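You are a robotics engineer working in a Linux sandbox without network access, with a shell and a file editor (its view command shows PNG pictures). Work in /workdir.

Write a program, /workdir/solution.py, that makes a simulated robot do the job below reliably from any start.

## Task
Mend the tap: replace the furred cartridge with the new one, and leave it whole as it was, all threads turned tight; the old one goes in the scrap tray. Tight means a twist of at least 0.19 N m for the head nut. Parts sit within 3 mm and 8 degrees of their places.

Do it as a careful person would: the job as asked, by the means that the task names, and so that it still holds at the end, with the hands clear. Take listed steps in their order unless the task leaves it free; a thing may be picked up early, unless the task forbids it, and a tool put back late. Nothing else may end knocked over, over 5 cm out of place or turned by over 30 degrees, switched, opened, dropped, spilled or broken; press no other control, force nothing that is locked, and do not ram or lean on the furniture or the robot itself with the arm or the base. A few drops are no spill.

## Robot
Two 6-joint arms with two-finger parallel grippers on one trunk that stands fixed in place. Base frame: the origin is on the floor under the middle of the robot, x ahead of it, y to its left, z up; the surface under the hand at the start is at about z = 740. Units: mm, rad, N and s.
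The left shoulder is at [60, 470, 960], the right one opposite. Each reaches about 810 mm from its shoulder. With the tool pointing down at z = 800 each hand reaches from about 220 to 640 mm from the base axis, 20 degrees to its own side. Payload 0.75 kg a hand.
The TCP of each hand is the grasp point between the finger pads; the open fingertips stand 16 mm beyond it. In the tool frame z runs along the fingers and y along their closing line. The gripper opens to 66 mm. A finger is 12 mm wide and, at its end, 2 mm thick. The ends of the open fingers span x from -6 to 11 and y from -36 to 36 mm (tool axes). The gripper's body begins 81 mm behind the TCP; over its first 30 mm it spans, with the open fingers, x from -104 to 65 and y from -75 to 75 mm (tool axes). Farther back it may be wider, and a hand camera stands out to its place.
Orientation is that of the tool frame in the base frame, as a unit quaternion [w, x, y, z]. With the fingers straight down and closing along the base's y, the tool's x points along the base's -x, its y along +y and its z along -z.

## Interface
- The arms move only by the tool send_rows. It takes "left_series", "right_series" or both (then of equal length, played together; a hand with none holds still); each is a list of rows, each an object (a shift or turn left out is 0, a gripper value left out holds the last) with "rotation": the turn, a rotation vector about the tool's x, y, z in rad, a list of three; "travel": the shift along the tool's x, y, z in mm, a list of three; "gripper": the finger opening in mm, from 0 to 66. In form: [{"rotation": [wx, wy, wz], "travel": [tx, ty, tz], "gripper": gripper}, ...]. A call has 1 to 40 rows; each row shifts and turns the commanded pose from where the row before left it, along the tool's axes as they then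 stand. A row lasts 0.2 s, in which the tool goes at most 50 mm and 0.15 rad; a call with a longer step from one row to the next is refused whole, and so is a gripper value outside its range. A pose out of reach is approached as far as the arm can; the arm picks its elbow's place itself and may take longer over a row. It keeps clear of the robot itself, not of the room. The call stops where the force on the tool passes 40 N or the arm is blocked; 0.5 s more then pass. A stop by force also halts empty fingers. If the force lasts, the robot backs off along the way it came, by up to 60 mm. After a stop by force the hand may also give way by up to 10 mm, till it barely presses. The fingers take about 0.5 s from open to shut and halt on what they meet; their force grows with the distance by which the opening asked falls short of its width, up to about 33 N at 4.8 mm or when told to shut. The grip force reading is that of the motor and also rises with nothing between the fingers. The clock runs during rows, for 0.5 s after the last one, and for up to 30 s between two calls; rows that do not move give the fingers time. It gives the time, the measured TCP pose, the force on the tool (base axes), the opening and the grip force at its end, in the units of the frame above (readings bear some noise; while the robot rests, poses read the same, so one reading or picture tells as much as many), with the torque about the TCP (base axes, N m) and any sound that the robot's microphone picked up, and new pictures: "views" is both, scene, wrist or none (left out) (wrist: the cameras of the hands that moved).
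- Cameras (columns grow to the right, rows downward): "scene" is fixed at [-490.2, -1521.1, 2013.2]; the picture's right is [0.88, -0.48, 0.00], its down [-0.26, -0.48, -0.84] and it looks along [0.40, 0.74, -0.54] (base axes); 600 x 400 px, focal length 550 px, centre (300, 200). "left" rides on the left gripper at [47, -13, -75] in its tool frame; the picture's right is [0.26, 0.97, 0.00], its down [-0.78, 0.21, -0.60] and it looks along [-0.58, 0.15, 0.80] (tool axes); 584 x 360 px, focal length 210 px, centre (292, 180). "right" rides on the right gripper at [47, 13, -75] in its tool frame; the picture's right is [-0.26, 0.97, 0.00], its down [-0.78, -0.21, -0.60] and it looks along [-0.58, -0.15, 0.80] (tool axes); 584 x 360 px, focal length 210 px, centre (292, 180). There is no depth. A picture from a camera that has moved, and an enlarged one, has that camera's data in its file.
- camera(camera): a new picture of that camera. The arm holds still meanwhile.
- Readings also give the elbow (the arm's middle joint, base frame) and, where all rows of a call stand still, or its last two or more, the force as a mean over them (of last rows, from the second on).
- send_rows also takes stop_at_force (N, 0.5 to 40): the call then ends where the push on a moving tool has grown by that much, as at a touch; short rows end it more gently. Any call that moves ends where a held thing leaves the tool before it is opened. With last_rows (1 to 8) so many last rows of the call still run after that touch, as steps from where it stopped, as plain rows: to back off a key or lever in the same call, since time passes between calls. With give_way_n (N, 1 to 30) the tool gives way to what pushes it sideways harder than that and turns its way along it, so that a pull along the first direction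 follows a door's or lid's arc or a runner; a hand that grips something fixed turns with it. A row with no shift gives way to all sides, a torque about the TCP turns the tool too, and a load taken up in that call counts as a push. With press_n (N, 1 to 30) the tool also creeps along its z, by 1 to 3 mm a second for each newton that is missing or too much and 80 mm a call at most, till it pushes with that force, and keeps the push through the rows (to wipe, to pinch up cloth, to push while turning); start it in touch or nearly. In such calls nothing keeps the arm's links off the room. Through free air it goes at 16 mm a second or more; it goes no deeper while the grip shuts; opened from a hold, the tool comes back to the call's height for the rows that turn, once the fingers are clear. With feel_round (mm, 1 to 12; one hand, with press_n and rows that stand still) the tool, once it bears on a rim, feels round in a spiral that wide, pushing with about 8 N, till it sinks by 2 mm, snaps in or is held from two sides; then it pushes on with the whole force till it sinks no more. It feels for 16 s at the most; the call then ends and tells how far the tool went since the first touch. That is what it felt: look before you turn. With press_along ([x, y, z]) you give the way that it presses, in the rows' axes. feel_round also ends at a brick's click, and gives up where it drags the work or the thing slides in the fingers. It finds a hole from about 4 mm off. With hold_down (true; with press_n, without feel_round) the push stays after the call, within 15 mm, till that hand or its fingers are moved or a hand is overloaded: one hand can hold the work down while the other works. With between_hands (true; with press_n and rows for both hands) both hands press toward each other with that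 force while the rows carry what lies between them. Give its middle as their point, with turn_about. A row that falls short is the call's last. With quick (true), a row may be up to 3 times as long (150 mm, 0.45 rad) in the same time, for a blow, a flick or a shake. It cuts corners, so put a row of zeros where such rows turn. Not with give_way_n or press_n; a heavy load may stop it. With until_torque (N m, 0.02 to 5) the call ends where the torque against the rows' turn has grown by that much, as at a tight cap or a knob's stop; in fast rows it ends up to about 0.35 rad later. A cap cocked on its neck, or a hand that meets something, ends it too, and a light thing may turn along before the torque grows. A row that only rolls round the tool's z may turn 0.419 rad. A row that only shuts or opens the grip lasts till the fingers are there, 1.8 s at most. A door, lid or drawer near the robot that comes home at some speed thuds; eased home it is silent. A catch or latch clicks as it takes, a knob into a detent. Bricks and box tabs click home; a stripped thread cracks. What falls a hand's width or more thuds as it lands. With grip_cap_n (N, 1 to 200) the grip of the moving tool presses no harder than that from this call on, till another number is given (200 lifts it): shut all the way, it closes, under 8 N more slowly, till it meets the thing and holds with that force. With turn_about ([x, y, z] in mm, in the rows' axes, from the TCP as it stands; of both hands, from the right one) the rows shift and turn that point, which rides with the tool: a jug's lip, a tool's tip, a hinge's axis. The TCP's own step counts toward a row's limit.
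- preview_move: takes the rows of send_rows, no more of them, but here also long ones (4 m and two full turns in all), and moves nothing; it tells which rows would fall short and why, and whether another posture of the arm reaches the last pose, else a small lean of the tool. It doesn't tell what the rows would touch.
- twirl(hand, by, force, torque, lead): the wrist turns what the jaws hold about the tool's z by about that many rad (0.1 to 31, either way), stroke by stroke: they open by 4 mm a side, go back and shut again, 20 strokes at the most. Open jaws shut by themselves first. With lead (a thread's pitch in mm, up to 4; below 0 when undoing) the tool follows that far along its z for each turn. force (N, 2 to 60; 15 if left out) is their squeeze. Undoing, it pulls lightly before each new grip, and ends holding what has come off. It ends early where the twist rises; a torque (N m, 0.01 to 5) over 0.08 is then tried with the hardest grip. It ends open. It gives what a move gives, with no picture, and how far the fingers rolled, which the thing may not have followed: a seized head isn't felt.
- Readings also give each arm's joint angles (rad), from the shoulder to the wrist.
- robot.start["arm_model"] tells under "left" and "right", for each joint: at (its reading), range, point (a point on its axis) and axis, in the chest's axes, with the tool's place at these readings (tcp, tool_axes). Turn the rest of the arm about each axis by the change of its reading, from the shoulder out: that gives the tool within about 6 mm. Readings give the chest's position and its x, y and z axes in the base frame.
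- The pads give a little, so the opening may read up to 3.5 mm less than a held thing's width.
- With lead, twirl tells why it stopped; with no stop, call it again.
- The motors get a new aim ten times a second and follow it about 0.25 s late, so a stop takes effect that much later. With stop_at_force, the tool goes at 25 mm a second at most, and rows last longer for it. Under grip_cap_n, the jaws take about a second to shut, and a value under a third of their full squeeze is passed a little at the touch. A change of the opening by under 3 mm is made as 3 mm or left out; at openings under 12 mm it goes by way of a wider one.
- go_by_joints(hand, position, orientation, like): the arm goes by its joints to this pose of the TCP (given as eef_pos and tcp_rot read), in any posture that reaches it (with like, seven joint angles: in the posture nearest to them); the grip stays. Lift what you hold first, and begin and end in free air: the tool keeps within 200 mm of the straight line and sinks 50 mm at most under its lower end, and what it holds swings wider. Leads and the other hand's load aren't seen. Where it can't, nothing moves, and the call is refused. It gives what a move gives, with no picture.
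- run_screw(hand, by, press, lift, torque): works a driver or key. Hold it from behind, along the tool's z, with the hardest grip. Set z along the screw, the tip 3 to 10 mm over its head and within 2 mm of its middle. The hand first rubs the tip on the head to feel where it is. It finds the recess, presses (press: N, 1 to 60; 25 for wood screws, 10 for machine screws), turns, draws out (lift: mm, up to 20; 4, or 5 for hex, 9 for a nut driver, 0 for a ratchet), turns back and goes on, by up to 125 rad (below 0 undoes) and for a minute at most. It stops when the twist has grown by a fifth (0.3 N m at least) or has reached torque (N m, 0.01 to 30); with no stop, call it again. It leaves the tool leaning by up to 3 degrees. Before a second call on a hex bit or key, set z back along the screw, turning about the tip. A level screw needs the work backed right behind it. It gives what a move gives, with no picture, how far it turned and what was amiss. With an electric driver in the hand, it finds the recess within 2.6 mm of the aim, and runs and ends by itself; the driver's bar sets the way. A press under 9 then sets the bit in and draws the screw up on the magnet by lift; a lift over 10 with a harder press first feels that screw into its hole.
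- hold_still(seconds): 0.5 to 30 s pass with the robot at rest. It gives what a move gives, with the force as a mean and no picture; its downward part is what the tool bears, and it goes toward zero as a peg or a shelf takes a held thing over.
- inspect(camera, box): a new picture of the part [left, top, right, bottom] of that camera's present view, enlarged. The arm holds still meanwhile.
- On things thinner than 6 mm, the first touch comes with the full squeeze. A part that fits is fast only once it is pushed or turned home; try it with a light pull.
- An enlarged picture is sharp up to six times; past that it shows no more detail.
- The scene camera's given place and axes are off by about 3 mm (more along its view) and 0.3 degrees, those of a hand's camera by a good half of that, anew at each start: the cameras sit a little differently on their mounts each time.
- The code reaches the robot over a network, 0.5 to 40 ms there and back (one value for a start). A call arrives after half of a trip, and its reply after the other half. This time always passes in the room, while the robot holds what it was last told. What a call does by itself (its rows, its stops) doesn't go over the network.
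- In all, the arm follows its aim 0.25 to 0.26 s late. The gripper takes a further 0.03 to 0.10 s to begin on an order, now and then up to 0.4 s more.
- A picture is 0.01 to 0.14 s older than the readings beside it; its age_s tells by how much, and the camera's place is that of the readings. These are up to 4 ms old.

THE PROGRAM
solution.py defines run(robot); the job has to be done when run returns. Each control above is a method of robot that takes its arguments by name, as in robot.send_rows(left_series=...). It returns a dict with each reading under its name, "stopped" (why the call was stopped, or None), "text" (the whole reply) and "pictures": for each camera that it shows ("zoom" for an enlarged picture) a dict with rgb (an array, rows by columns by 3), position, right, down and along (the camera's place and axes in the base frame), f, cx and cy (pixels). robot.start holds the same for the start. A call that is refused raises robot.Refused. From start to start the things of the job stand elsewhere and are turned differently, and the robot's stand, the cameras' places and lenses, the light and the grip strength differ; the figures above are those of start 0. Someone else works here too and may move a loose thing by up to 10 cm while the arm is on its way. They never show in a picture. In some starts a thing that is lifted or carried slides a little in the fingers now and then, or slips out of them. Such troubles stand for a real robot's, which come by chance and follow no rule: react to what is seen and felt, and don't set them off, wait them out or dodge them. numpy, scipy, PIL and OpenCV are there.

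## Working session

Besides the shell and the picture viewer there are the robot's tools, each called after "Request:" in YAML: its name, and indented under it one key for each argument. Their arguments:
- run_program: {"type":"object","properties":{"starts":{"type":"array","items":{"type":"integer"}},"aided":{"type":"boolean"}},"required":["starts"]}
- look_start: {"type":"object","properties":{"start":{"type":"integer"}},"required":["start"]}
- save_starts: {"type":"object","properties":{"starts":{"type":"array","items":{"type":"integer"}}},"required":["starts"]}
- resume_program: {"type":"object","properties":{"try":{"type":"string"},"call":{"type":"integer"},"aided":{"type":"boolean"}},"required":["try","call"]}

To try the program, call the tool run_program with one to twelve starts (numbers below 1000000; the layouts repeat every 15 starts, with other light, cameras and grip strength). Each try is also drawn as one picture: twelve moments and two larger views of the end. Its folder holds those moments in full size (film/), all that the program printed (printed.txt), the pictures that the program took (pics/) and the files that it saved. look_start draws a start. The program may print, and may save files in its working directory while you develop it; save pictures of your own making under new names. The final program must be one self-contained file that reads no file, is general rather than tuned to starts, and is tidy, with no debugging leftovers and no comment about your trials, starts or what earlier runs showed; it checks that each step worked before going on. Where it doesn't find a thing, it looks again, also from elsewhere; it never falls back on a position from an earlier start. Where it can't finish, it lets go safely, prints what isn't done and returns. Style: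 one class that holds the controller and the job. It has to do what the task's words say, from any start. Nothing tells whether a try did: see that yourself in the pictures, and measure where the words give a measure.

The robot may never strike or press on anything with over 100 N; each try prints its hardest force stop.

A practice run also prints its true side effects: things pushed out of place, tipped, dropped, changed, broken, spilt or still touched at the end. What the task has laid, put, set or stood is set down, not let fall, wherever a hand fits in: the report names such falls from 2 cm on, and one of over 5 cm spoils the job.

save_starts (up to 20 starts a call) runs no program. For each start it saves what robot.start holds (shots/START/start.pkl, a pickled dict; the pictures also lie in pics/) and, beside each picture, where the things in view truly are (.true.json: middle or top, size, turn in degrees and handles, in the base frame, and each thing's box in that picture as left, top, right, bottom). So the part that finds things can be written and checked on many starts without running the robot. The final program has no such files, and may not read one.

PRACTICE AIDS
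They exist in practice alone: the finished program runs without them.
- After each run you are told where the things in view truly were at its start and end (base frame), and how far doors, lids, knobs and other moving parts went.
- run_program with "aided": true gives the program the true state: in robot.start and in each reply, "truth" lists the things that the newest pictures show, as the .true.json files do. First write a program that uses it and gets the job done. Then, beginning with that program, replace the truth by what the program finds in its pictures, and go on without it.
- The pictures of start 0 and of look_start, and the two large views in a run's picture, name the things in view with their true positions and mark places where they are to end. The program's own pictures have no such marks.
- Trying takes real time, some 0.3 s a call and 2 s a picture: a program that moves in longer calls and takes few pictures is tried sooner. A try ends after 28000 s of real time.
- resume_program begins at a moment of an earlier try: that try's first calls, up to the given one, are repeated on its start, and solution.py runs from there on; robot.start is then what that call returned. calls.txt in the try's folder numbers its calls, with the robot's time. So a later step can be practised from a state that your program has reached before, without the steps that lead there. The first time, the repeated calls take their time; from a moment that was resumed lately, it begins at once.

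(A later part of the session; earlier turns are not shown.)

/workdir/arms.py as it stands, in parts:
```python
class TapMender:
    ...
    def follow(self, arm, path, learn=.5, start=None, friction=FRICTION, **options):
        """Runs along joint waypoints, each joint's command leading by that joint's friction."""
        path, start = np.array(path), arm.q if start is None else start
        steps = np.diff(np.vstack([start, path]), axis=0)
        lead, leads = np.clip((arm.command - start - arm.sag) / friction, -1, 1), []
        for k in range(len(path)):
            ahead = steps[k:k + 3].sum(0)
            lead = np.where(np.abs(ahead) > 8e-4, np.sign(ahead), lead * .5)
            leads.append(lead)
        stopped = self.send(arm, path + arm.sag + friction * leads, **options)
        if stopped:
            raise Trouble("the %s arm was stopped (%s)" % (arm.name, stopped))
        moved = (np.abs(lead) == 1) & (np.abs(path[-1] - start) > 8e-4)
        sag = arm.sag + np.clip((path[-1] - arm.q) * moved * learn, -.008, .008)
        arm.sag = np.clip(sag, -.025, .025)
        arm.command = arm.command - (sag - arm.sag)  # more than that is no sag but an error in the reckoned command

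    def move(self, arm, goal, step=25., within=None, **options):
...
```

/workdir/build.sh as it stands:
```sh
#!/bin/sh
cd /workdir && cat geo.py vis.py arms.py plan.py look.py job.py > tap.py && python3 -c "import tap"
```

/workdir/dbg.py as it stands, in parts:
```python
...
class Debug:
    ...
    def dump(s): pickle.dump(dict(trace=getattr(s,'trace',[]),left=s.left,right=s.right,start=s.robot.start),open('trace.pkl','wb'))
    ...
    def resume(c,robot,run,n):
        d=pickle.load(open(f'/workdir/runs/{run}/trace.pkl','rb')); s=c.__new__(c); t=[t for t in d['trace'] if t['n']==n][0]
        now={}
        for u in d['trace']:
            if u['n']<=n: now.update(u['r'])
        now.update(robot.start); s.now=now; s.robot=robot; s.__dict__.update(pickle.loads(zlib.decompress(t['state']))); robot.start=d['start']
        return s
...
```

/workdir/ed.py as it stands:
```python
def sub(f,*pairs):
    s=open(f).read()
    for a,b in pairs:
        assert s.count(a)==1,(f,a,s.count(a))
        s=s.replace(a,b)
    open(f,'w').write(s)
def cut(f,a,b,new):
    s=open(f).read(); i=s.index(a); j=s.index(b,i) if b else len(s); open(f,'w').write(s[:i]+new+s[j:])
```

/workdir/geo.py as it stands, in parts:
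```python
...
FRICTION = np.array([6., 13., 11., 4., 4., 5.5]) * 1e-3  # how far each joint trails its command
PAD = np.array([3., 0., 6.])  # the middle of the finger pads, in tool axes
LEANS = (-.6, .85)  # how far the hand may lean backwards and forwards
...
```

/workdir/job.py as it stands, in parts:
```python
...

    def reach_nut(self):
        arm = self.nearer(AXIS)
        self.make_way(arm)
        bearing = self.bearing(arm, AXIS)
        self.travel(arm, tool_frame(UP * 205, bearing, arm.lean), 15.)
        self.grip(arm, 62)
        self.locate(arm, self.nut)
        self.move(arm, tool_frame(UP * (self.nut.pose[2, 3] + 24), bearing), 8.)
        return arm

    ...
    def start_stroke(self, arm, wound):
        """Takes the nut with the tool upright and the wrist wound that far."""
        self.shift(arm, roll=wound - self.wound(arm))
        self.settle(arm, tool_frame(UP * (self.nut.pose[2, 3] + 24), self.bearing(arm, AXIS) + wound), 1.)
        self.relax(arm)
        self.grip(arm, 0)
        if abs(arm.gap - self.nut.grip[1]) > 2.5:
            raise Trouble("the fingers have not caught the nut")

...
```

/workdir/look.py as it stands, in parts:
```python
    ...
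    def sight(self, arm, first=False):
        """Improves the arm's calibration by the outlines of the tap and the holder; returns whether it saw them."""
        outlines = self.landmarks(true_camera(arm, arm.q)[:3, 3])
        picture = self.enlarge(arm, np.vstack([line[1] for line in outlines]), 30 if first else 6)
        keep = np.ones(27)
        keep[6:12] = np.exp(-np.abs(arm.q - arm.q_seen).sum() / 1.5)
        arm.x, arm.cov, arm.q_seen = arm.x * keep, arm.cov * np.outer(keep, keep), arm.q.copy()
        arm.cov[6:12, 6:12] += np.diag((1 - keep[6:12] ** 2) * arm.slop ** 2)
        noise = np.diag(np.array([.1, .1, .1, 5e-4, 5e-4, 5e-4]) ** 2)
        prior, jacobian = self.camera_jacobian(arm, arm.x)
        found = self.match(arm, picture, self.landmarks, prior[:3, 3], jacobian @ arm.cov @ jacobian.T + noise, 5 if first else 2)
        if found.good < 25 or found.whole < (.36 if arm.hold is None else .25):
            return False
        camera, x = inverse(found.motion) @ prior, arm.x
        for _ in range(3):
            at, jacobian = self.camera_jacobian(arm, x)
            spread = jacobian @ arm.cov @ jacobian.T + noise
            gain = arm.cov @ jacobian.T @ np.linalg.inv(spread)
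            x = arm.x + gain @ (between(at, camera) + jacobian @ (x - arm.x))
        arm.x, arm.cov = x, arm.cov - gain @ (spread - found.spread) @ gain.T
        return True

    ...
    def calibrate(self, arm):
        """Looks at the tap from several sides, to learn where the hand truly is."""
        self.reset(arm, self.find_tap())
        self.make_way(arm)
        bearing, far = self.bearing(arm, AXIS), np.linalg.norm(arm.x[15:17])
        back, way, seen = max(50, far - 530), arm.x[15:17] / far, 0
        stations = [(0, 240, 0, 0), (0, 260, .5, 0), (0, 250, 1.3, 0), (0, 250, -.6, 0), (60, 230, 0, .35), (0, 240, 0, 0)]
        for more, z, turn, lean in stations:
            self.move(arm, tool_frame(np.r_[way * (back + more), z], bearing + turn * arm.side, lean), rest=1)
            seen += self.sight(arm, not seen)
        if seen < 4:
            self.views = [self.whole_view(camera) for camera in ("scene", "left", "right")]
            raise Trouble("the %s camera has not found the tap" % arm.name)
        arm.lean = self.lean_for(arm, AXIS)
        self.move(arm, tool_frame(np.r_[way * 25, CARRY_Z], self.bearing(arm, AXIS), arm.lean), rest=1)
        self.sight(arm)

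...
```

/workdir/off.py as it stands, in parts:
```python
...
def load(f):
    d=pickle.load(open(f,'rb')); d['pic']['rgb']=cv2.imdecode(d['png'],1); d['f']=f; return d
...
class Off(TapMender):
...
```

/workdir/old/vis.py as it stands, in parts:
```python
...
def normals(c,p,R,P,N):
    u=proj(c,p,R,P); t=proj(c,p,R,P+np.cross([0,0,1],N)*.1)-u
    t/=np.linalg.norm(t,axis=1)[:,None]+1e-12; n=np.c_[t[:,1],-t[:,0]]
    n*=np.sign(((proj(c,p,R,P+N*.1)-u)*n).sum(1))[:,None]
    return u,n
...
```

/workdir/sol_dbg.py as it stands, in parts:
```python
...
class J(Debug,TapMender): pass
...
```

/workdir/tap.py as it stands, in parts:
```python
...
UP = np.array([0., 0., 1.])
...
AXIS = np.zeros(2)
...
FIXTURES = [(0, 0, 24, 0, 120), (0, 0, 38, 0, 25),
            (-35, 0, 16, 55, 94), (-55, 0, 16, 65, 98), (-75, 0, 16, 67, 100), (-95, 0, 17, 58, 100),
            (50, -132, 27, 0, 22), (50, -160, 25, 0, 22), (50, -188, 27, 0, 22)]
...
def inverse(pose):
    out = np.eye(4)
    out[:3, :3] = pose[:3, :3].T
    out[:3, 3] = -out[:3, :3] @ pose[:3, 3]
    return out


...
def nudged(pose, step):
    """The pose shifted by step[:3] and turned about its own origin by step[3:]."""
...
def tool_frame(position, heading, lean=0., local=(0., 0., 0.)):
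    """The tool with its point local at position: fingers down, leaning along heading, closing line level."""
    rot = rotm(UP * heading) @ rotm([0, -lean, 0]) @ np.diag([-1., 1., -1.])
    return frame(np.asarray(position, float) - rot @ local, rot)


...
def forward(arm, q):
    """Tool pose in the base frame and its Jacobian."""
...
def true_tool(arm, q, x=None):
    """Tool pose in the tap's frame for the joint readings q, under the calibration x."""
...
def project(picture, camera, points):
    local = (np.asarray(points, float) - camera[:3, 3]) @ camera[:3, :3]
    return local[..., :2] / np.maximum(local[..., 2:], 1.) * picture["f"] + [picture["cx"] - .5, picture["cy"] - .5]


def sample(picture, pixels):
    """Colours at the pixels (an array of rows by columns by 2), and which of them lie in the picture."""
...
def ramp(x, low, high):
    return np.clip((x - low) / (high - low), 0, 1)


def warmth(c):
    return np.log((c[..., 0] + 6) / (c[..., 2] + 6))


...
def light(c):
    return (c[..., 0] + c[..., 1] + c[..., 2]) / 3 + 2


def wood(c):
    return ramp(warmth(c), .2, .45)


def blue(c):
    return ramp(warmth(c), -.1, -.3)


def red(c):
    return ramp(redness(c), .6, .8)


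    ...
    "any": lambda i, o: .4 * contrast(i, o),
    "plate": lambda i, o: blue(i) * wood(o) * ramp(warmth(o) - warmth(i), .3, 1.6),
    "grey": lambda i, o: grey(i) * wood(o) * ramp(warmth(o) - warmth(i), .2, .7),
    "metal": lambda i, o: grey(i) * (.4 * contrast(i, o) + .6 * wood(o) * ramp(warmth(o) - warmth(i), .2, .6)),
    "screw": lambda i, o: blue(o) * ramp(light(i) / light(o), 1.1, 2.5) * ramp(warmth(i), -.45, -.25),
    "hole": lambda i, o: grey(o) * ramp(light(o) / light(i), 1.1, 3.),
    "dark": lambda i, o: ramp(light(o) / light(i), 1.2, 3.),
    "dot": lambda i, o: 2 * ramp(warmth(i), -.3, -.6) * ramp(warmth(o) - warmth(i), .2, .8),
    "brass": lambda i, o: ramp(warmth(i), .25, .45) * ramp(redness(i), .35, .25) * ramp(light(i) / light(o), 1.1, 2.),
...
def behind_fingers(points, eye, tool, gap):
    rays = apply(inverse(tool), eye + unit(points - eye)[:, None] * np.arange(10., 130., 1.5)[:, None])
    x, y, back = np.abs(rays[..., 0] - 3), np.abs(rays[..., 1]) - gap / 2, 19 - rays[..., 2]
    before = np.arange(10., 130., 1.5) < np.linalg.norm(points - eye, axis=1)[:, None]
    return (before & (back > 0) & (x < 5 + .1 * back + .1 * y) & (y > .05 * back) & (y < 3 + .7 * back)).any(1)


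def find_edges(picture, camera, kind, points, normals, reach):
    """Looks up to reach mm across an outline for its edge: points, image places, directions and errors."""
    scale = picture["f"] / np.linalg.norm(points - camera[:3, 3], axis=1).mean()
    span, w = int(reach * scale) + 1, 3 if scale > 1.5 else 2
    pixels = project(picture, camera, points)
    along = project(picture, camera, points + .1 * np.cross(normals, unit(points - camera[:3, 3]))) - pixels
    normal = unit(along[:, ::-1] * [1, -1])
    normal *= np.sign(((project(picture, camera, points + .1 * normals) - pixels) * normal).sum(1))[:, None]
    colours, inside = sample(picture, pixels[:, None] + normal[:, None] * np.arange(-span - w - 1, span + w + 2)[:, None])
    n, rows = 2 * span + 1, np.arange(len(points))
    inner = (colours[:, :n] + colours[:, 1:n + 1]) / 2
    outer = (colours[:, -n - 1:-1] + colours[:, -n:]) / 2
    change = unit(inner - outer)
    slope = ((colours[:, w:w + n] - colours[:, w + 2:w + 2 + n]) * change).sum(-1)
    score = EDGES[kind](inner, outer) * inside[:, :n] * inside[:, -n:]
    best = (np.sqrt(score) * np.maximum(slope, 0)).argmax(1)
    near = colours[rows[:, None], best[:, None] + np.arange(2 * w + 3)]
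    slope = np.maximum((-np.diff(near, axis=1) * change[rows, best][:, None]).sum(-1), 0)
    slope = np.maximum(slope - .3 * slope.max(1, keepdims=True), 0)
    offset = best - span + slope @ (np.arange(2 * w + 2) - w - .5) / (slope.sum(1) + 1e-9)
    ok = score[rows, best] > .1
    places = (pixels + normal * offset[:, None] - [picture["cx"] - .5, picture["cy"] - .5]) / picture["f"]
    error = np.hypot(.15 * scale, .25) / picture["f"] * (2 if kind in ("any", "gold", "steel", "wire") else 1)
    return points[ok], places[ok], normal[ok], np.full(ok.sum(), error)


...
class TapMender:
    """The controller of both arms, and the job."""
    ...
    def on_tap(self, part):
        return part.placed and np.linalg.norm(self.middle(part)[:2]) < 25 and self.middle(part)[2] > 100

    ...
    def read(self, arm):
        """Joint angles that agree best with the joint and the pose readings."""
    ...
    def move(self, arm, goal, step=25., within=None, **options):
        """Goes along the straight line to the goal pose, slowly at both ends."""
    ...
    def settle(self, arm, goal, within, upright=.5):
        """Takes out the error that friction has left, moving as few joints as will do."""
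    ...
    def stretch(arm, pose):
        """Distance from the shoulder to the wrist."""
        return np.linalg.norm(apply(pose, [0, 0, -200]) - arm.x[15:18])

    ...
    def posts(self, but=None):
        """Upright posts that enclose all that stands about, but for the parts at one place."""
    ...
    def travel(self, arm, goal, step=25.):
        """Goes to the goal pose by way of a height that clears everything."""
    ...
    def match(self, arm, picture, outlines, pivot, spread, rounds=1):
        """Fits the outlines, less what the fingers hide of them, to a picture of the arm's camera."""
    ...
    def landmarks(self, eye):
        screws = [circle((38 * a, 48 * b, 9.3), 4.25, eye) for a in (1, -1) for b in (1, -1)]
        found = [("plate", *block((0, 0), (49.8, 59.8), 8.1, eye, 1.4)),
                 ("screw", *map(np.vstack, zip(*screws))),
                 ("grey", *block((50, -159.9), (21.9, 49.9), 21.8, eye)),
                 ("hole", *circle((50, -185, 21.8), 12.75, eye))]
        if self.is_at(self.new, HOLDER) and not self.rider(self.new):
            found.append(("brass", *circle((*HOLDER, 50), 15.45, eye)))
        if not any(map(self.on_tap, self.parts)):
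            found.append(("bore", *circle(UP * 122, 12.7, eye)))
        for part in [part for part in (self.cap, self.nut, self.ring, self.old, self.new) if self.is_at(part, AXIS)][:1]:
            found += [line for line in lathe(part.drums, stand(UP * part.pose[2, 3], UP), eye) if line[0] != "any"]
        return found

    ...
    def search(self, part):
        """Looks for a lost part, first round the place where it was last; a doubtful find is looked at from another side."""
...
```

View /tmp/m.png

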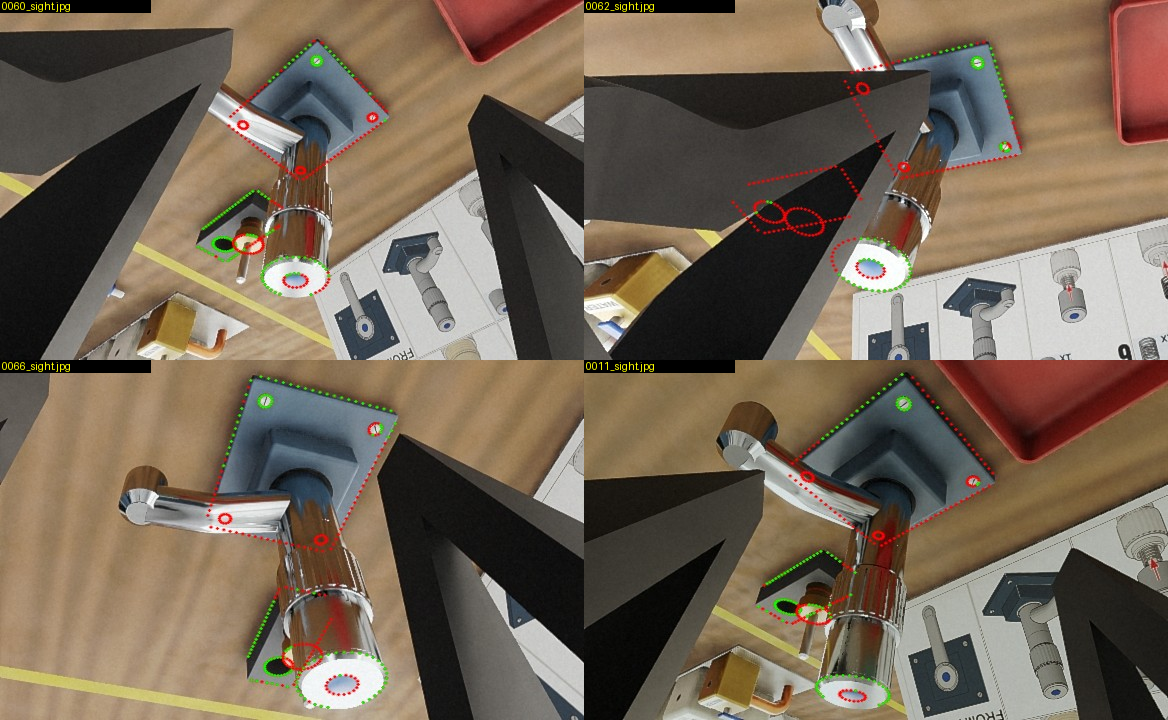

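```bash
cd /workdir && python3 - <<'E'
import sys,pickle,numpy as np
sys.path.insert(0,'/workdir'); from tap import *
np.set_printoptions(precision=3,suppress=True,linewidth=200)
d=pickle.load(open('runs/039_start126/trace.pkl','rb'))
for t in d['trace']:
    if 66<=t['n']<=90 and t['control']=='send_rows':
        arm=d['right']; q=t['qr']; T=true_tool(arm,q,t['xr'])[0]
        print(t['n'],len(t['kw']['right_series']),T[:3,3].round().astype(int),'q',q[[0,1,2,4,5]],'c-q',(t['cr']-q)[[0,1,2,4]],'sag',t['sr'][[1,2]],np.round(t['r']['right_wrist_force']))
print(d['right'].x[:6],d['right'].x[12:18],d['right'].lean,d['right'].limits)
E
for r in runs/039_start1{18,21,17,19}; do grep "stroke r" $r/log.txt | head -2 | cut -c1-130; done
```

```text
68 11 [  0   1 135] q [ 0.834  1.019  0.525  1.646 -0.039] c-q [ 0.    -0.003  0.01  -0.008] sag [-0.014  0.018] [-10. -12.  -1.]
69 16 [  1   2 135] q [0.834 1.044 0.476 1.67  1.995] c-q [ 0.    -0.028  0.059 -0.033] sag [-0.015  0.02 ] [-10. -12.  -2.]
70 1 [  0   0 136] q [0.832 1.045 0.469 1.691 1.997] c-q [-0.004 -0.023  0.032 -0.017] sag [-0.015  0.02 ] [-4. -4. -1.]
71 1 [  3   3 144] q [0.831 1.069 0.395 1.724 1.997] c-q [ 0.003 -0.04   0.094 -0.05 ] sag [-0.015  0.02 ] [-5. -4.  1.]
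72 1 [  1   3 144] q [0.833 1.072 0.387 1.737 1.996] c-q [ 0.001 -0.043  0.102 -0.063] sag [-0.015  0.02 ] [2. 1. 7.]
73 6 [ -4   5 144] q [0.84  1.054 0.424 1.72  1.311] c-q [-0.006 -0.025  0.065 -0.046] sag [-0.015  0.02 ] [-12. -11.   2.]
74 23 [  6  -1 144] q [ 0.825  1.069  0.392  1.73  -2.009] c-q [ 0.008 -0.038  0.088 -0.049] sag [-0.015  0.02 ] [4. 4. 5.]
75 1 [  5  -1 142] q [ 0.825  1.096  0.347  1.759 -2.012] c-q [ 0.002 -0.042  0.065 -0.047] sag [-0.015  0.02 ] [7. 7. 2.]
76 1 [  5  -1 141] q [ 0.825  1.123  0.297  1.789 -2.012] c-q [ 0.002 -0.043  0.07  -0.048] sag [-0.015  0.02 ] [-3. -6. -3.]
77 1 [  7   1 150] q [ 0.825  1.138  0.237  1.81  -2.011] c-q [ 0.002 -0.058  0.13  -0.068] sag [-0.015  0.02 ] [-2. -4.  2.]
78 17 [  6  -1 135] q [0.826 1.135 0.293 1.783 1.991] c-q [ 0.002 -0.054  0.074 -0.041] sag [-0.015  0.02 ] [ 6.  6. -4.]
79 1 [  3   1 133] q [0.831 1.134 0.3   1.778 1.997] c-q [ 0.004 -0.058  0.083 -0.048] sag [-0.015  0.02 ] [-0.  0. -2.]
80 1 [  5   4 149] q [0.831 1.129 0.257 1.796 1.997] c-q [ 0.002 -0.062  0.139 -0.079] sag [-0.023  0.025] [-4. -3.  1.]
81 1 [  6   6 161] q [0.832 1.11  0.255 1.79  1.993] c-q [ 0.    -0.048  0.098 -0.054] sag [-0.025  0.025] [-3. -3.  0.]
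82 1 [  7   7 172] q [0.832 1.1   0.239 1.797 1.993] c-q [ 0.    -0.056  0.112 -0.066] sag [-0.025  0.025] [-4. -4. -1.]
83 1 [  9  11 192] q [0.833 1.077 0.22  1.791 1.995] c-q [-0.002 -0.042  0.115 -0.053] sag [-0.025  0.025] [-2. -1.  1.]
84 1 [ 11  14 205] q [0.834 1.058 0.213 1.78  1.995] c-q [-0.001 -0.049  0.103 -0.048] sag [-0.025  0.025] [-1. -2.  2.]
85 1 [ 13  16 205] q [0.833 1.06  0.213 1.766 1.995] c-q [-0.     0.016 -0.046  0.024] sag [-0.025  0.025] [-0. -1.  0.]
86 1 [ 16  20 199] q [0.834 1.08  0.194 1.75  1.995] c-q [-0.     0.005 -0.035  0.033] sag [-0.017  0.017] [ 1.  0. -4.]
87 1 [ 18  23 194] q [0.834 1.087 0.199 1.728 1.995] c-q [-0.     0.025 -0.067  0.049] sag [-0.012  0.009] [ 1.  1. -2.]
88 1 [ 19  24 183] q [0.834 1.101 0.206 1.713 1.995] c-q [-0.     0.026 -0.077  0.049] sag [-0.004  0.001] [ 0.  2. -3.]
89 1 [ 20  25 171] q [0.833 1.123 0.205 1.703 1.995] c-q [ 0.     0.025 -0.077  0.052] sag [ 0.004 -0.007] [ 2.  2. -3.]
90 1 [ 20  25 156] q [0.834 1.137 0.225 1.688 1.994] c-q [-0.     0.037 -0.106  0.066] sag [ 0.008 -0.015] [ 3.  3. -3.]
[-0.001  0.006 -0.015  0.016 -0.038  0.04 ] [  -0.001   -0.002    0.001 -396.244 -432.605  217.022] 0.2 [[-2.934 -1.695  0.155 -2.934 -1.713 -2.934]
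 [ 2.934  1.102  2.987  2.934  2.079  2.934]]
#82 t=127 stroke r p=[  1.4  -0.6 136.9] Fz=-7.7 Tz=-0.03 gap=41.2 q=[0.82, 0.91, 0.72, 0.05, 1.48, -2.0]
#90 t=141 stroke r p=[ -1.    0.2 140. ] Fz=-6.7 Tz=0.14 gap=42.8 q=[0.83, 0.9, 0.73, 0.05, 1.48, -1.99]
#82 t=128 stroke r p=[  1.9   0.3 137.2] Fz=-1.8 Tz=0.13 gap=41.4 q=[0.83, 0.99, 0.57, -0.0, 1.61, -2.01]
#91 t=142 stroke r p=[ -0.7   0.7 140.1] Fz=-6.6 Tz=0.11 gap=43.2 q=[0.83, 0.97, 0.6, 0.01, 1.6, -1.99]
#80 t=126 stroke r p=[  0.4   0.1 135.7] Fz=0.7 Tz=-0.03 gap=41.3 q=[0.78, 0.73, 1.06, 0.01, 1.32, -2.0]
#88 t=140 stroke r p=[  0.2   0.4 138.5] Fz=0.1 Tz=0.04 gap=43.2 q=[0.78, 0.73, 1.05, 0.01, 1.33, -1.99]
#75 t=120 stroke r p=[ -0.4   0.7 136.8] Fz=-1.0 Tz=0.08 gap=43.3 q=[0.74, 0.77, 0.99, 0.08, 1.43, -2.01]
#82 t=133 stroke r p=[ -0.5   0.7 138.8] Fz=1.3 Tz=-0.03 gap=41.4 q=[0.74, 0.77, 0.98, 0.07, 1.44, -2.0]
```

```bash
cd /workdir && python3 - <<'E'
import sys,pickle,numpy as np
sys.path.insert(0,'/workdir'); from tap import *
np.set_printoptions(precision=3,suppress=True,linewidth=200)
for run,lo,hi in (('039_start126',62,80),('039_start121',68,92)):
  d=pickle.load(open(f'runs/{run}/trace.pkl','rb')); arm=d['right']
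  w=arm.tool[:3,3]-arm.points[5]; print('tcp off axis',(w-arm.axes[5]*(w@arm.axes[5]))@arm.tool[:3,:3],arm.axes[5]@arm.tool[:3,:3])
  for t in d['trace']:
    if lo<=t['n']<=hi and t['control']=='send_rows' and 'right_series' in t['kw']:
        r=t['r']; q=np.array(r['right_joint angles'])[JOINTS]; T=forward(arm,q)[0]; S=t['kw']['right_series']
        tr=np.sum([np.abs(x.get('travel',[0,0,0])) for x in S],0)
        C=forward(arm,t['cr'])[0]
        print(t['n'],len(S),'model-read',(T[:3,3]-r['right_eef_pos']).round(1),'cmd-read',(C[:3,3]-r['right_eef_pos']).round(1),'travel',tr.round(1),'q2',q[2],'c-q',(t['cr']-q)[[1,2,4]],r['right_joint angles'][2],(r['stopped'] or '')[:30])
E
```

```text
tcp off axis [-0.14  -0.018  0.   ] [0.001 0.    1.   ]
62 11 model-read [-0.2  0.1 -0.3] cmd-read [1.2 0.3 8. ] travel [ 35.2   3.4 172.7] q2 1.653 c-q [-0.016 -0.004 -0.001] 0.0 
63 10 model-read [-0.   0.4  0.3] cmd-read [-2.8  3.9 -1.2] travel [143.7  41.9  34.5] q2 0.721 c-q [-0.     0.006 -0.009] 0.0 
64 2 model-read [-0.2 -0.1  0.2] cmd-read [-2.9 -0.1  7.5] travel [ 5.5  1.9 15.6] q2 0.817 c-q [-0.032  0.037 -0.025] 0.0 
65 1 model-read [0.2 0.1 0.3] cmd-read [-2.2  0.5 11. ] travel [0 0 0] q2 0.834 c-q [-0.029  0.02  -0.011] 0.0 
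68 11 model-read [-0.1  0.2 -0.2] cmd-read [-0.5  0.6 -1.1] travel [ 4.3  0.6 75.3] q2 0.525 c-q [-0.004  0.01  -0.008] 0.0 
69 16 model-read [ 0.  -0.  -0.3] cmd-read [-1.8 -1.3 -1.2] travel [0.1 0.3 0. ] q2 0.476 c-q [-0.029  0.059 -0.032] 0.0 
70 1 model-read [-0.4  0.6  0.5] cmd-read [ 1.1 -1.7  3.9] travel [3.8 0.1 6.3] q2 0.469 c-q [-0.022  0.032 -0.017] 0.0 
71 1 model-read [0.3 0.1 1. ] cmd-read [-3.4 -1.5 -4.6] travel [4.  0.  0.7] q2 0.394 c-q [-0.039  0.095 -0.05 ] 0.0 
72 1 model-read [-0.   0.2  0. ] cmd-read [-1.4 -1.2 -5.4] travel [0 0 0] q2 0.387 c-q [-0.043  0.102 -0.063] 0.0 
73 6 model-read [-0.2 -0.2  0.1] cmd-read [ 2.9 -3.4 -4.9] travel [0.  0.1 0. ] q2 0.424 c-q [-0.025  0.065 -0.047] 0.0 
74 23 model-read [-0.5  0.  -0.5] cmd-read [-6.4  2.3 -4. ] travel [0.1 0.5 1.3] q2 0.393 c-q [-0.039  0.087 -0.05 ] 0.0 
75 1 model-read [-0.2  0.3  0.1] cmd-read [0.  2.4 5.2] travel [5.8 1.1 7.1] q2 0.347 c-q [-0.042  0.065 -0.047] 0.0 
76 1 model-read [-0.2  0.3 -0.4] cmd-read [0.3 2.2 4.2] travel [0.1 0.2 2.1] q2 0.297 c-q [-0.043  0.07  -0.047] 0.0 
77 1 model-read [-0.5  0.2  0.2] cmd-read [-2.7 -0.4 -4.3] travel [0 0 0] q2 0.237 c-q [-0.057  0.13  -0.068] 0.0 
78 17 model-read [-0.5 -0.1  0.5] cmd-read [-0.5  1.2  9.8] travel [0.1 0.5 0. ] q2 0.293 c-q [-0.053  0.074 -0.042] 0.0 
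79 1 model-read [-0.4  0.2  0.3] cmd-read [-1.5  2.2  9.4] travel [3.9 1.6 2.2] q2 0.3 c-q [-0.058  0.083 -0.048] 0.0 
80 1 model-read [-0.1 -0.1  0.3] cmd-read [-2.  -0.3 -4.7] travel [0.6 1.  0.5] q2 0.257 c-q [-0.061  0.139 -0.079] 0.0 
tcp off axis [-0.12  -0.027  0.   ] [0.001 0.    1.   ]
68 2 model-read [-0.2  0.1 -0.1] cmd-read [ 1.6 -4.1 10.4] travel [ 5.2  7.7 14.5] q2 0.873 c-q [-0.035  0.031 -0.02 ] 0.0 
69 1 model-read [0.  0.5 0. ] cmd-read [ 1.6 -4.  11.7] travel [0 0 0] q2 0.883 c-q [-0.032  0.021 -0.008] 0.0 
72 10 model-read [0.  0.5 0.5] cmd-read [ 0.  -1.  -0.1] travel [ 5.   8.6 74.2] q2 0.609 c-q [-0.006  0.015 -0.007] 0.0 
73 15 model-read [-0.   0.2  0.4] cmd-read [-1.5 -2.4  0.7] travel [0.1 0.2 0. ] q2 0.579 c-q [-0.023  0.045 -0.021] 0.0 
74 1 model-read [-0.2  0.1 -0.5] cmd-read [ 0.2 -0.1  6.8] travel [0.  0.9 9.9] q2 0.562 c-q [-0.035  0.042 -0.028] 0.0 
75 1 model-read [-0.6  0.3 -0.4] cmd-read [-0.1 -0.9 12.8] travel [0.2 0.7 0.4] q2 0.604 c-q [-0.048  0.048 -0.027] 0.0 
76 1 model-read [-0.1  0.8  0.5] cmd-read [ 0.8 -0.2 16.1] travel [0.5 0.6 3.5] q2 0.607 c-q [-0.041  0.027 -0.011] 0.0 
77 1 model-read [-0.6  0.1 -0.7] cmd-read [ 0.4  0.7 13.7] travel [1.5 0.6 2.3] q2 0.595 c-q [-0.045  0.038 -0.027] 0.0 
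78 1 model-read [-0.3  0.2 -0.2] cmd-read [ 0.5 -0.9  6.9] travel [0.8 0.6 5. ] q2 0.597 c-q [-0.024  0.022 -0.012] 0.0 
79 1 model-read [-0.2 -0.3 -0. ] cmd-read [ 1.6 -0.3  7. ] travel [0 0 0] q2 0.597 c-q [-0.024  0.022 -0.019] 0.0 
80 6 model-read [-0.3  0.5  0.1] cmd-read [ 3.6 -1.3  6.8] travel [0.  0.1 0. ] q2 0.592 c-q [-0.026  0.027 -0.024] 0.0 
81 22 model-read [ 0.  -0.2  0. ] cmd-read [-0.5  0.   6.5] travel [0.1 0.4 1.3] q2 0.571 c-q [-0.034  0.044 -0.029] 0.0 
82 1 model-read [-0.3  0.6  0.6] cmd-read [ 1.  -0.1  7. ] travel [1.5 0.3 0.5] q2 0.569 c-q [-0.025  0.027 -0.018] 0.0 
83 1 model-read [-0.5  0.2 -0.6] cmd-read [ 1.  -0.2  6.9] travel [0.  0.1 0. ] q2 0.565 c-q [-0.028  0.03  -0.022] 0.0 
84 1 model-read [-0.1  0.5 -0. ] cmd-read [ 1.  -0.3  6.3] travel [0 0 0] q2 0.565 c-q [-0.026  0.03  -0.02 ] 0.0 
85 17 model-read [ 0.3 -0.1 -0.2] cmd-read [-0.5 -1.3  0.2] travel [0.2 0.5 0. ] q2 0.545 c-q [-0.026  0.05  -0.031] 0.0 
86 1 model-read [ 0.4 -0.4 -0.4] cmd-read [-1.5 -1.5  1. ] travel [0.9 2.2 1.2] q2 0.552 c-q [-0.026  0.046 -0.024] 0.0 
87 1 model-read [ 0.4 -0.5 -0. ] cmd-read [ 0.4 -0.6 10.8] travel [0.2 1.3 4.1] q2 0.606 c-q [-0.041  0.042 -0.027] 0.0 
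88 1 model-read [ 0.2  0.1 -0.2] cmd-read [1.3 0.9 6.7] travel [0.1 0.8 4. ] q2 0.606 c-q [-0.025  0.025 -0.022] 0.0 
89 1 model-read [ 0.3 -0.3 -0.3] cmd-read [1.2 0.9 6. ] travel [0 0 0] q2 0.6 c-q [-0.027  0.031 -0.028] 0.0 
90 17 model-read [0.1 0.4 0.7] cmd-read [2.  0.5 6.3] travel [0.  0.5 1.6] q2 0.6 c-q [-0.023  0.025 -0.023] 0.0 
91 1 model-read [ 0.1  0.4 -0.2] cmd-read [1.5 0.1 6.9] travel [0.4 0.4 0.6] q2 0.599 c-q [-0.026  0.027 -0.02 ] 0.0 
92 1 model-read [-0.1  0.1 -0.2] cmd-read [1.6 0.2 6.9] travel [0.  0.1 0. ] q2 0.599 c-q [-0.025  0.025 -0.022] 0.0 
```

```bash
cd /workdir && python3 - <<'E'
import sys,pickle,numpy as np,glob,re
sys.path.insert(0,'/workdir'); from tap import *
np.set_printoptions(precision=3,suppress=True,linewidth=200)
d=pickle.load(open('runs/039_start126/trace.pkl','rb')); arm=d['right']
for q2 in (.1,.2,.3,.4,.5,.6,.7,.8,1.):
    q=np.array([.83,1.05,q2,0,1.68,0]); T,J=forward(arm,q); J=J*np.array([1,1,1,200,200,200])[:,None]
    v=np.insert(np.linalg.lstsq(np.delete(J,2,1),-J[:,2],rcond=None)[0],2,1)
    print(q2,v,'g %.0f'%np.linalg.norm(J@v),'stretch %.1f'%TapMender.stretch(arm,true_tool(arm,q)[0]))
for f in sorted(glob.glob('runs/*/log.txt')):
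    m=re.search(r'stroke r p=.*q=\[(.*)\]',open(f).read())
    if m and float(m.group(1).split(',')[2])<.9: print(f[5:-8],m.group(1).split(',')[2],end='; ')
E
```

```text
0.1 [ 0.    -0.494  1.     0.    -0.469  0.   ] g 10 stretch 604.8
0.2 [-0.    -0.495  1.     0.    -0.506  0.   ] g 0 stretch 605.8
0.3 [-0.    -0.497  1.     0.    -0.542  0.   ] g 11 stretch 605.2
0.4 [-0.    -0.5    1.     0.    -0.577  0.   ] g 22 stretch 603.2
0.5 [-0.    -0.505  1.     0.    -0.61   0.   ] g 33 stretch 599.6
0.6 [-0.    -0.511  1.     0.    -0.641  0.   ] g 44 stretch 594.6
0.7 [-0.    -0.518  1.     0.    -0.671 -0.   ] g 55 stretch 588.0
0.8 [-0.    -0.526  1.     0.    -0.698 -0.   ] g 66 stretch 580.0
1.0 [-0.    -0.546  1.     0.    -0.747 -0.   ] g 89 stretch 559.6
023_start13  0.69; 024_start16  0.6; 024_start21  0.4; 025_start13  0.7; 027_start1  0.58; 029_start1  0.6; 031_start1  0.64; 032_start1  0.61; 033_start6  0.48; 034_start6  0.41; 035_start6  0.48; 039_start118  0.72; 039_start121  0.57; 039_start126  0.35; 
```

```bash
cd /workdir && python3 - <<'E'
from ed import *
sub('arms.py',
("""        moved = (np.abs(lead) == 1) & (np.abs(path[-1] - start) > 8e-4)
        sag = arm.sag + np.clip((path[-1] - arm.q) * moved * learn, -.008, .008)
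        arm.sag = np.clip(sag, -.025, .025)
        arm.command = arm.command - (sag - arm.sag)  # more than that is no sag but an error in the reckoned command
""","""        miss, moved = path[-1] - arm.q, (np.abs(lead) == 1) & (np.abs(path[-1] - start) > 8e-4)
        bend = BEND * (miss[2] - np.clip(miss[2], -.015, .015)) * (arm.q[2] < .9)
        sag = arm.sag + np.clip((miss - bend) * moved * learn, -.008, .008)
        arm.sag = np.clip(sag, -.025, .025)
        arm.command = arm.command - bend - (sag - arm.sag)  # these are no sag but errors in the reckoned command
"""))
sub('geo.py',("PAD = np","BEND = np.array([0, -.5, 1, 0, -.5, 0])  # a joint motion that hardly moves the hand of a nearly stretched arm\nPAD = np"))
E
./build.sh; cat > solution.py <<'E'
import sys,os; sys.path.insert(0,'/workdir')
from dbg import *
class J(Debug,TapMender): pass
def run(robot):
    s=J.resume(robot,'039_start126',61); s.upset=False
    try: s.run(); print('calls',s.ncall)
    finally: s.dump()
E
cat > b12.py <<'E'
from off import *
import collections
R=collections.defaultdict(list)
for f in sorted(glob.glob('runs/03[3-9]_start*/shots/00[0-3]*_sight.pkl')):
    d=load(f); pic,cam=d['pic'],d['cam']
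    if int(f[-14:-10])<8 or 17<int(f[-14:-10])<24: continue
    def col(P):
        P=np.array(P,float); c,i=sample(pic,project(pic,cam,P)[None]); ok=i[0]&~behind_fingers(P,cam[:3,3],d['tool'],d['gap']); return c[0][ok]
    k=(f[5:f.index('/shots')],d['arm'][0]); side=1 if d['arm']=='left' else -1
    R[k].append((col([(x,side*54,8) for x in range(-25,26,10)]+[(45,side*y,8) for y in range(10,40,10)]+[(-45,side*y,8) for y in range(20,40,10)]),col([(0,0,182.4)]),col([(x,side*75,0) for x in range(-30,31,10)]),col([(11,0,182.4),(-11,0,182.4),(0,11,182.4)])))
for k,v in R.items():
    p,dot,w,top=[np.vstack(x) for x in zip(*v)]
    if len(p) and len(dot): print(k[0],k[1],'plate',np.percentile(warmth(p),[10,50,90]).round(2).tolist(),'dot',np.percentile(warmth(dot),[10,50,90]).round(2).tolist(),'wood %.2f'%np.median(warmth(w)),'L %.0f'%np.median(light(w)),'top %.2f'%np.median(warmth(top)))
E
python3 b12.py | grep -v "^03[3-7]"
```

```text
039_start117 l plate [-0.46, -0.42, -0.32] dot [-0.66, -0.56, -0.26] wood 0.46 L 111 top -0.04
039_start117 r plate [-0.41, -0.37, -0.32] dot [-1.16, -1.01, -0.65] wood 0.44 L 123 top -0.08
039_start118 l plate [-0.23, -0.2, -0.14] dot [-0.44, -0.4, -0.2] wood 0.67 L 68 top -0.01
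039_start118 r plate [-0.23, -0.2, -0.17] dot [-0.91, -0.73, -0.44] wood 0.62 L 125 top 0.02
039_start119 l plate [-0.39, -0.35, -0.29] dot [-0.56, -0.41, -0.25] wood 0.60 L 90 top 0.04
039_start119 r plate [-0.41, -0.37, -0.32] dot [-1.11, -1.07, -0.65] wood 0.53 L 107 top -0.05
039_start120 l plate [-0.3, -0.26, -0.23] dot [-0.71, -0.67, -0.36] wood 0.66 L 97 top 0.02
039_start120 r plate [-0.32, -0.28, -0.23] dot [-1.18, -1.09, -0.85] wood 0.61 L 115 top 0.00
039_start121 l plate [-0.22, -0.18, -0.1] dot [-0.42, -0.38, -0.35] wood 0.73 L 84 top 0.06
039_start121 r plate [-0.22, -0.18, -0.16] dot [-0.87, -0.74, -0.51] wood 0.72 L 100 top 0.07
039_start122 l plate [-0.35, -0.3, -0.26] dot [-0.72, -0.68, -0.43] wood 0.55 L 94 top 0.01
039_start122 r plate [-0.36, -0.33, -0.3] dot [-0.94, -0.87, -0.52] wood 0.45 L 120 top -0.05
039_start123 l plate [-0.33, -0.3, -0.28] dot [-0.94, -0.88, -0.55] wood 0.62 L 70 top 0.01
039_start123 r plate [-0.42, -0.4, -0.36] dot [-1.11, -1.04, -0.71] wood 0.53 L 100 top -0.08
039_start124 l plate [-0.47, -0.43, -0.4] dot [-0.91, -0.84, -0.57] wood 0.46 L 111 top -0.07
039_start124 r plate [-0.43, -0.39, -0.36] dot [-1.17, -1.09, -0.82] wood 0.48 L 109 top -0.08
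039_start125 l plate [-0.35, -0.32, -0.29] dot [-0.78, -0.76, -0.41] wood 0.61 L 91 top 0.01
039_start125 r plate [-0.34, -0.31, -0.28] dot [-1.13, -0.98, -0.7] wood 0.59 L 104 top 0.01
039_start126 l plate [-0.31, -0.26, -0.18] dot [-0.49, -0.41, -0.22] wood 0.65 L 98 top 0.05
039_start126 r plate [-0.33, -0.31, -0.24] dot [-0.97, -0.78, -0.59] wood 0.61 L 101 top 0.01
039_start127 l plate [-0.31, -0.23, -0.0] dot [-0.26, -0.22, -0.05] wood 0.52 L 112 top -0.01
039_start128 l plate [-0.41, -0.37, -0.3] dot [-0.43, -0.38, -0.32] wood 0.50 L 81 top -0.03
039_start128 r plate [-0.34, -0.31, -0.25] dot [-0.98, -0.8, -0.48] wood 0.58 L 109 top 0.00
```

Request:
resume_program:
  try: "039_start126"
  call: 61
  aided: true

```text
start 126: the program ran to its end; ended at 638 s after 468 calls; force stops 0; side effects: none; picture: runs/040_start126/film.png
truly, at the start (base frame, mm): new cartridge middle [496.0, -175.0, 789.0], turned -90.0 degrees; head nut middle [446.0, -40.0, 871.0], turned -90.0 degrees; push cap middle [446.0, -40.0, 904.0], turned -90.0 degrees; scrap top [481.0, 167.0, 744.0], turned -98.0 degrees; scrap tray middle [481.0, 167.0, 755.0], turned -98.0 degrees; blue connector middle [448.0, -424.0, 748.0], turned -90.0 degrees; blue tube middle [320.0, -460.0, 743.0]; leaflet middle [705.0, -52.0, 873.0], turned -89.0 degrees
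truly, at the end (base frame, mm): head nut middle [446.0, -40.0, 871.0], turned -103.0 degrees; push cap middle [446.0, -40.0, 904.0], turned -94.0 degrees; furred cartridge middle [485.0, 164.0, 789.0], turned -71.0 degrees; scrap top [481.0, 167.0, 744.0], turned -98.0 degrees; blue tube middle [320.0, -460.0, 743.0]; blue connector middle [448.0, -424.0, 748.0], turned -90.0 degrees; blue connector middle [448.0, -496.0, 748.0], turned -90.0 degrees; scrap tray middle [481.0, 167.0, 755.0], turned -98.0 degrees; pink connector middle [448.0, -554.0, 748.0], turned -90.0 degrees
The tap is mended.
calls 529
```

```bash
cd /workdir && cp tap.py old/tap_040.py && python3 - <<'E'
from ed import *
sub('vis.py',
("""    "plate": lambda i, o: blue(i) * wood(o)""","""    "plate": lambda i, o: bluish(i) * wood(o)"""),
("""    "screw": lambda i, o: blue(o) *""","""    "screw": lambda i, o: bluish(o) *"""),
("""2 * ramp(warmth(i), -.3, -.6) * ramp(warmth(o) - warmth(i), .2, .8)""","""2 * ramp(warmth(i), -.12, -.5) * ramp(warmth(o) - warmth(i), .1, .7)"""),
("""def red(c):""","""def bluish(c):
    return ramp(warmth(c), .08, -.2)


def red(c):"""),
("""def find_edges(""","""def behind_posts(points, eye, posts):
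    x, y, z = np.linspace(points, eye, 60).T[..., None]
    return ((np.hypot(x - posts[:, 0], y - posts[:, 1]) < posts[:, 2] - 2) & (z > posts[:, 3]) & (z < posts[:, 4])).any((1, 2))


def find_edges("""))
sub('look.py',
("""        if not any(map(self.on_tap, self.parts)):
""","""        tap = np.array(FIXTURES[:6] + [(0, 0, 21, 0, self.top(part)) for part in self.parts if self.on_tap(part)])
        found = [(kind, points[seen], normals[seen]) for kind, points, normals in found
                 for seen in [~behind_posts(points, eye, tap)]]
        if not any(map(self.on_tap, self.parts)):
"""))
E
./build.sh; cat > b13.py <<'E'
import sys,importlib.util
if len(sys.argv)>1:
    sp=importlib.util.spec_from_file_location('tap',sys.argv[1]); m=importlib.util.module_from_spec(sp); sys.modules['tap']=m; sp.loader.exec_module(m)
from off import *
from multiprocessing import Pool
def job(f):
    d=load(f); s=Off(d); n=int(f[-14:-10]); cam=d['cam']; rng=np.random.default_rng(n)
    big=np.diag([12,12,8,.06,.06,.06])**2; small=np.diag([1,1,1,.006,.006,.006])**2
    first=n<8 or 17<n<24 or '127' in f
    r=s.match(s.arm,d['pic'],s.landmarks,cam[:3,3],big if first else small,5 if first else 2)
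    right=inverse(r.motion)@cam; a=rng.uniform(0,7)
    s.arm.cam=nudged(right,np.r_[np.array([np.cos(a),np.sin(a)])*rng.uniform(10,60),0]) if not first else nudged(right,np.r_[np.array([np.cos(a),np.sin(a)])*100,0])
    d['tool']=s.arm.cam@inverse(cam)@d['tool']
    w=s.match(s.arm,d['pic'],s.landmarks,s.arm.cam[:3,3],big if first else small,5 if first else 2)
    off=np.linalg.norm(project(d['pic'],inverse(w.motion)@s.arm.cam,[[0,0,8]])-project(d['pic'],right,[[0,0,8]]))/d['pic']['f']*300
    return f,bool(d['hold']),first,r.whole,r.good,w.whole,w.good,off
if __name__=='__main__':
    F=sorted(glob.glob('runs/039_start*/shots/*_sight.pkl')); F=[f for k,f in enumerate(F) if (k%2==0 or int(f[-14:-10])<16) and not('127' in f and int(f[-14:-10])>40)]
    R=Pool(2).map(job,F,4)
    for name,S in (('first',[r for r in R if r[2]]),('empty',[r for r in R if not r[1] and not r[2]]),('held',[r for r in R if r[1]])):
        W=[r for r in S if r[7]>4]
        print(name,len(S),'right',np.percentile([r[3] for r in S],[0,5,20,50]).round(2).tolist(),'good',min(r[4] for r in S),'wrong',len(W),np.percentile([r[5] for r in W],[50,90,97,100]).round(2).tolist())
    print([(r[0][14:17],r[0][-14:-10],round(r[3],2)) for r in sorted(R,key=lambda r:r[3])[:10]])
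E
time python3 b13.py old/tap_040.py; time python3 b13.py
```

```text
first 53 right [0.31, 0.33, 0.41, 0.57] good 53 wrong 37 [0.12, 0.21, 0.25, 0.36]
empty 138 right [0.34, 0.4, 0.5, 0.63] good 73 wrong 120 [0.06, 0.18, 0.22, 0.28]
held 20 right [0.41, 0.48, 0.54, 0.61] good 70 wrong 19 [0.03, 0.16, 0.2, 0.2]
[('127', '0009', np.float64(0.31)), ('127', '0003', np.float64(0.32)), ('127', '0024', np.float64(0.33)), ('127', '0028', np.float64(0.33)), ('121', '0005', np.float64(0.33)), ('118', '0005', np.float64(0.34)), ('122', '0011', np.float64(0.34)), ('121', '0009', np.float64(0.34)), ('127', '0005', np.float64(0.35)), ('118', '0011', np.float64(0.35))]
first 53 right [0.54, 0.56, 0.6, 0.73] good 70 wrong 33 [0.14, 0.23, 0.33, 0.39]
empty 138 right [0.46, 0.63, 0.71, 0.79] good 72 wrong 121 [0.07, 0.16, 0.23, 0.35]
held 20 right [0.58, 0.67, 0.72, 0.76] good 70 wrong 19 [0.03, 0.18, 0.21, 0.22]
[('122', '0011', np.float64(0.46)), ('118', '0005', np.float64(0.54)), ('127', '0003', np.float64(0.54)), ('127', '0009', np.float64(0.55)), ('119', '0005', np.float64(0.56)), ('127', '0007', np.float64(0.56)), ('119', '0220', np.float64(0.58)), ('127', '0005', np.float64(0.58)), ('125', '0193', np.float64(0.58)), ('120', '0005', np.float64(0.59))]
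real	3m0.188s
user	5m40.696s
sys	0m14.818s

real	2m32.670s
user	4m51.601s
sys	0m8.997s
```

```bash
cd /workdir && python3 - <<'E'
from ed import *
sub('look.py',("found.whole < (.36 if arm.hold is None else .25)","found.whole < (.4 if arm.hold is None else .33)"),
("""        for more, z, turn, lean in stations:
            self.move(arm, tool_frame(np.r_[way * (back + more), z], bearing + turn * arm.side, lean), rest=1)
""","""        for more, z, turn, lean in stations:
            turn += self.chance.uniform(-.2, .2) * min(self.setbacks, 2)
            self.move(arm, tool_frame(np.r_[way * (back + more), z], bearing + turn * arm.side, lean), rest=1)
"""))
sub('job.py',
("""    def reach_nut(self):""","""    def round_nut(self, arm, wound):
        \"\"\"The tool's pose at the nut with the wrist wound that far: upright, unless the arm would be stretched straight.\"\"\"
        point, bearing = UP * (self.nut.pose[2, 3] + 24), self.bearing(arm, AXIS)
        pose = tool_frame(point, bearing, max(self.stretch(arm, tool_frame(point, bearing)) - 597, 0) / 195)
        return nudged(pose, np.r_[0, 0, 0, -wound * pose[:3, 2]])

    def reach_nut(self):"""),
("""        bearing = self.bearing(arm, AXIS)
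        self.travel(arm, tool_frame(UP * 205, bearing, arm.lean), 15.)
""","""        self.travel(arm, tool_frame(UP * 205, self.bearing(arm, AXIS), arm.lean), 15.)
"""),
("self.move(arm, tool_frame(UP * (self.nut.pose[2, 3] + 24), bearing), 8.)","self.move(arm, self.round_nut(arm, 0.), 8.)"),
("self.settle(arm, tool_frame(UP * (self.nut.pose[2, 3] + 24), self.bearing(arm, AXIS) + wound), 1.)","self.settle(arm, self.round_nut(arm, wound), 1.)"),
('"""Takes the nut with the tool upright and the wrist wound that far."""','"""Takes the nut with the wrist wound that far."""'))
E
./build.sh; grep "stroke" runs/040_start126/log.txt | cut -c1-120; cat > st.py <<'E'
import glob,re,sys,collections,numpy as np
R=collections.defaultdict(list)
for pat in sys.argv[1:]:
  for f in sorted(glob.glob(f'runs/{pat}*/log.txt')):
    for l in open(f):
        m=re.match(r'#(\d+) (?:!! )?((?:at|held)_\w+) r=([-\d.]+)',l)
        if m: R[m.group(2)].append((float(m.group(3)),f[5:-8].replace('_start','/')+'#'+m.group(1)))
        m=re.match(r'#(\d+) (?:!! )?(sight \w) .*whole=([\d.]+)',l)
        if m: R[m.group(2)].append((float(m.group(3)),f[5:-8].replace('_start','/')+'#'+m.group(1)))
for k,v in sorted(R.items()): v.sort(); print(k,len(v),'med',v[len(v)//2][0],' '.join(f'{a}:{b}' for a,b in v[:4]))
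E
python3 st.py 039
```

```text
#86 t=131 stroke r p=[ -2.6   1.8 134.9] Fz=1.0 Tz=0.0 gap=41.2 q=[0.83, 1.02, 0.53, -0.01, 1.65, -2.0]
#96 t=146 stroke r p=[ -0.7   1.8 139.2] Fz=-1.3 Tz=-0.01 gap=42.6 q=[0.84, 1.03, 0.5, -0.02, 1.67, -1.99]
#109 t=164 stroke r p=[ -0.8   1.4 137. ] Fz=0.1 Tz=0.13 gap=43.2 q=[0.83, 1.03, 0.49, -0.01, 1.67, -1.98]
#117 t=178 stroke r p=[  0.7   1.  142.9] Fz=0.4 Tz=0.14 gap=41.6 q=[0.83, 1.05, 0.43, -0.01, 1.72, -1.98]
#136 t=200 stroke r p=[  4.1   4.  163.7] Fz=3.9 Tz=-0.05 gap=41.4 q=[0.83, 1.03, 0.41, -0.01, 1.72, -1.98]
#398 t=487 stroke r p=[  0.8   1.4 142.8] Fz=0.8 Tz=0.14 gap=41.2 q=[0.84, 1.03, 0.47, -0.02, 1.69, 1.95]
#406 t=501 stroke r p=[ -0.2   3.2 140.3] Fz=0.1 Tz=0.13 gap=41.6 q=[0.84, 1.02, 0.51, -0.02, 1.65, 1.95]
#420 t=519 stroke r p=[  0.4   0.4 137.6] Fz=5.5 Tz=0.12 gap=43.1 q=[0.84, 1.02, 0.52, -0.03, 1.65, 1.98]
#428 t=532 stroke r p=[  0.7  -0.3 133.5] Fz=0.1 Tz=0.13 gap=42.8 q=[0.84, 1.01, 0.55, -0.03, 1.63, 1.99]
#440 t=548 stroke r p=[ -1.5   1.5 136.4] Fz=3.6 Tz=0.62 gap=41.2 q=[0.84, 0.99, 0.58, -0.03, 1.61, 1.36]
at_cap 42 med 1.59 1.32:039/128#38 1.32:039/128#489 1.4:039/117#532 1.45:039/117#38
at_new 20 med 1.2 1.11:039/117#284 1.11:039/117#323 1.13:039/125#263 1.15:039/124#266
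at_nut 81 med 1.1 0.83:039/122#427 0.89:039/122#70 0.93:039/125#68 0.94:039/122#356
at_old 20 med 1.13 0.94:039/119#221 0.97:039/117#274 0.98:039/117#239 0.99:039/118#233
at_rin 20 med 1.41 1.28:039/118#175 1.28:039/124#164 1.3:039/117#162 1.35:039/120#180
held_cap 42 med 1.45 0.92:039/121#48 0.93:039/121#579 0.95:039/122#47 0.99:039/118#46
held_new 33 med 1.09 0.84:039/117#199 0.85:039/120#209 0.85:039/125#194 0.93:039/128#202
held_nut 40 med 0.98 0.73:039/119#310 0.74:039/118#321 0.79:039/121#419 0.79:039/123#161
held_old 30 med 1.17 0.62:039/128#196 0.64:039/120#203 0.68:039/122#186 0.71:039/118#191
held_rin 20 med 1.12 0.84:039/128#198 0.88:039/120#205 0.94:039/122#188 0.95:039/118#193
sight l 141 med 0.46 0.29:039/127#104 0.29:039/127#85 0.31:039/121#5 0.31:039/127#123
sight r 233 med 0.67 0.37:039/118#455 0.39:039/118#355 0.4:039/118#279 0.4:039/118#351
```

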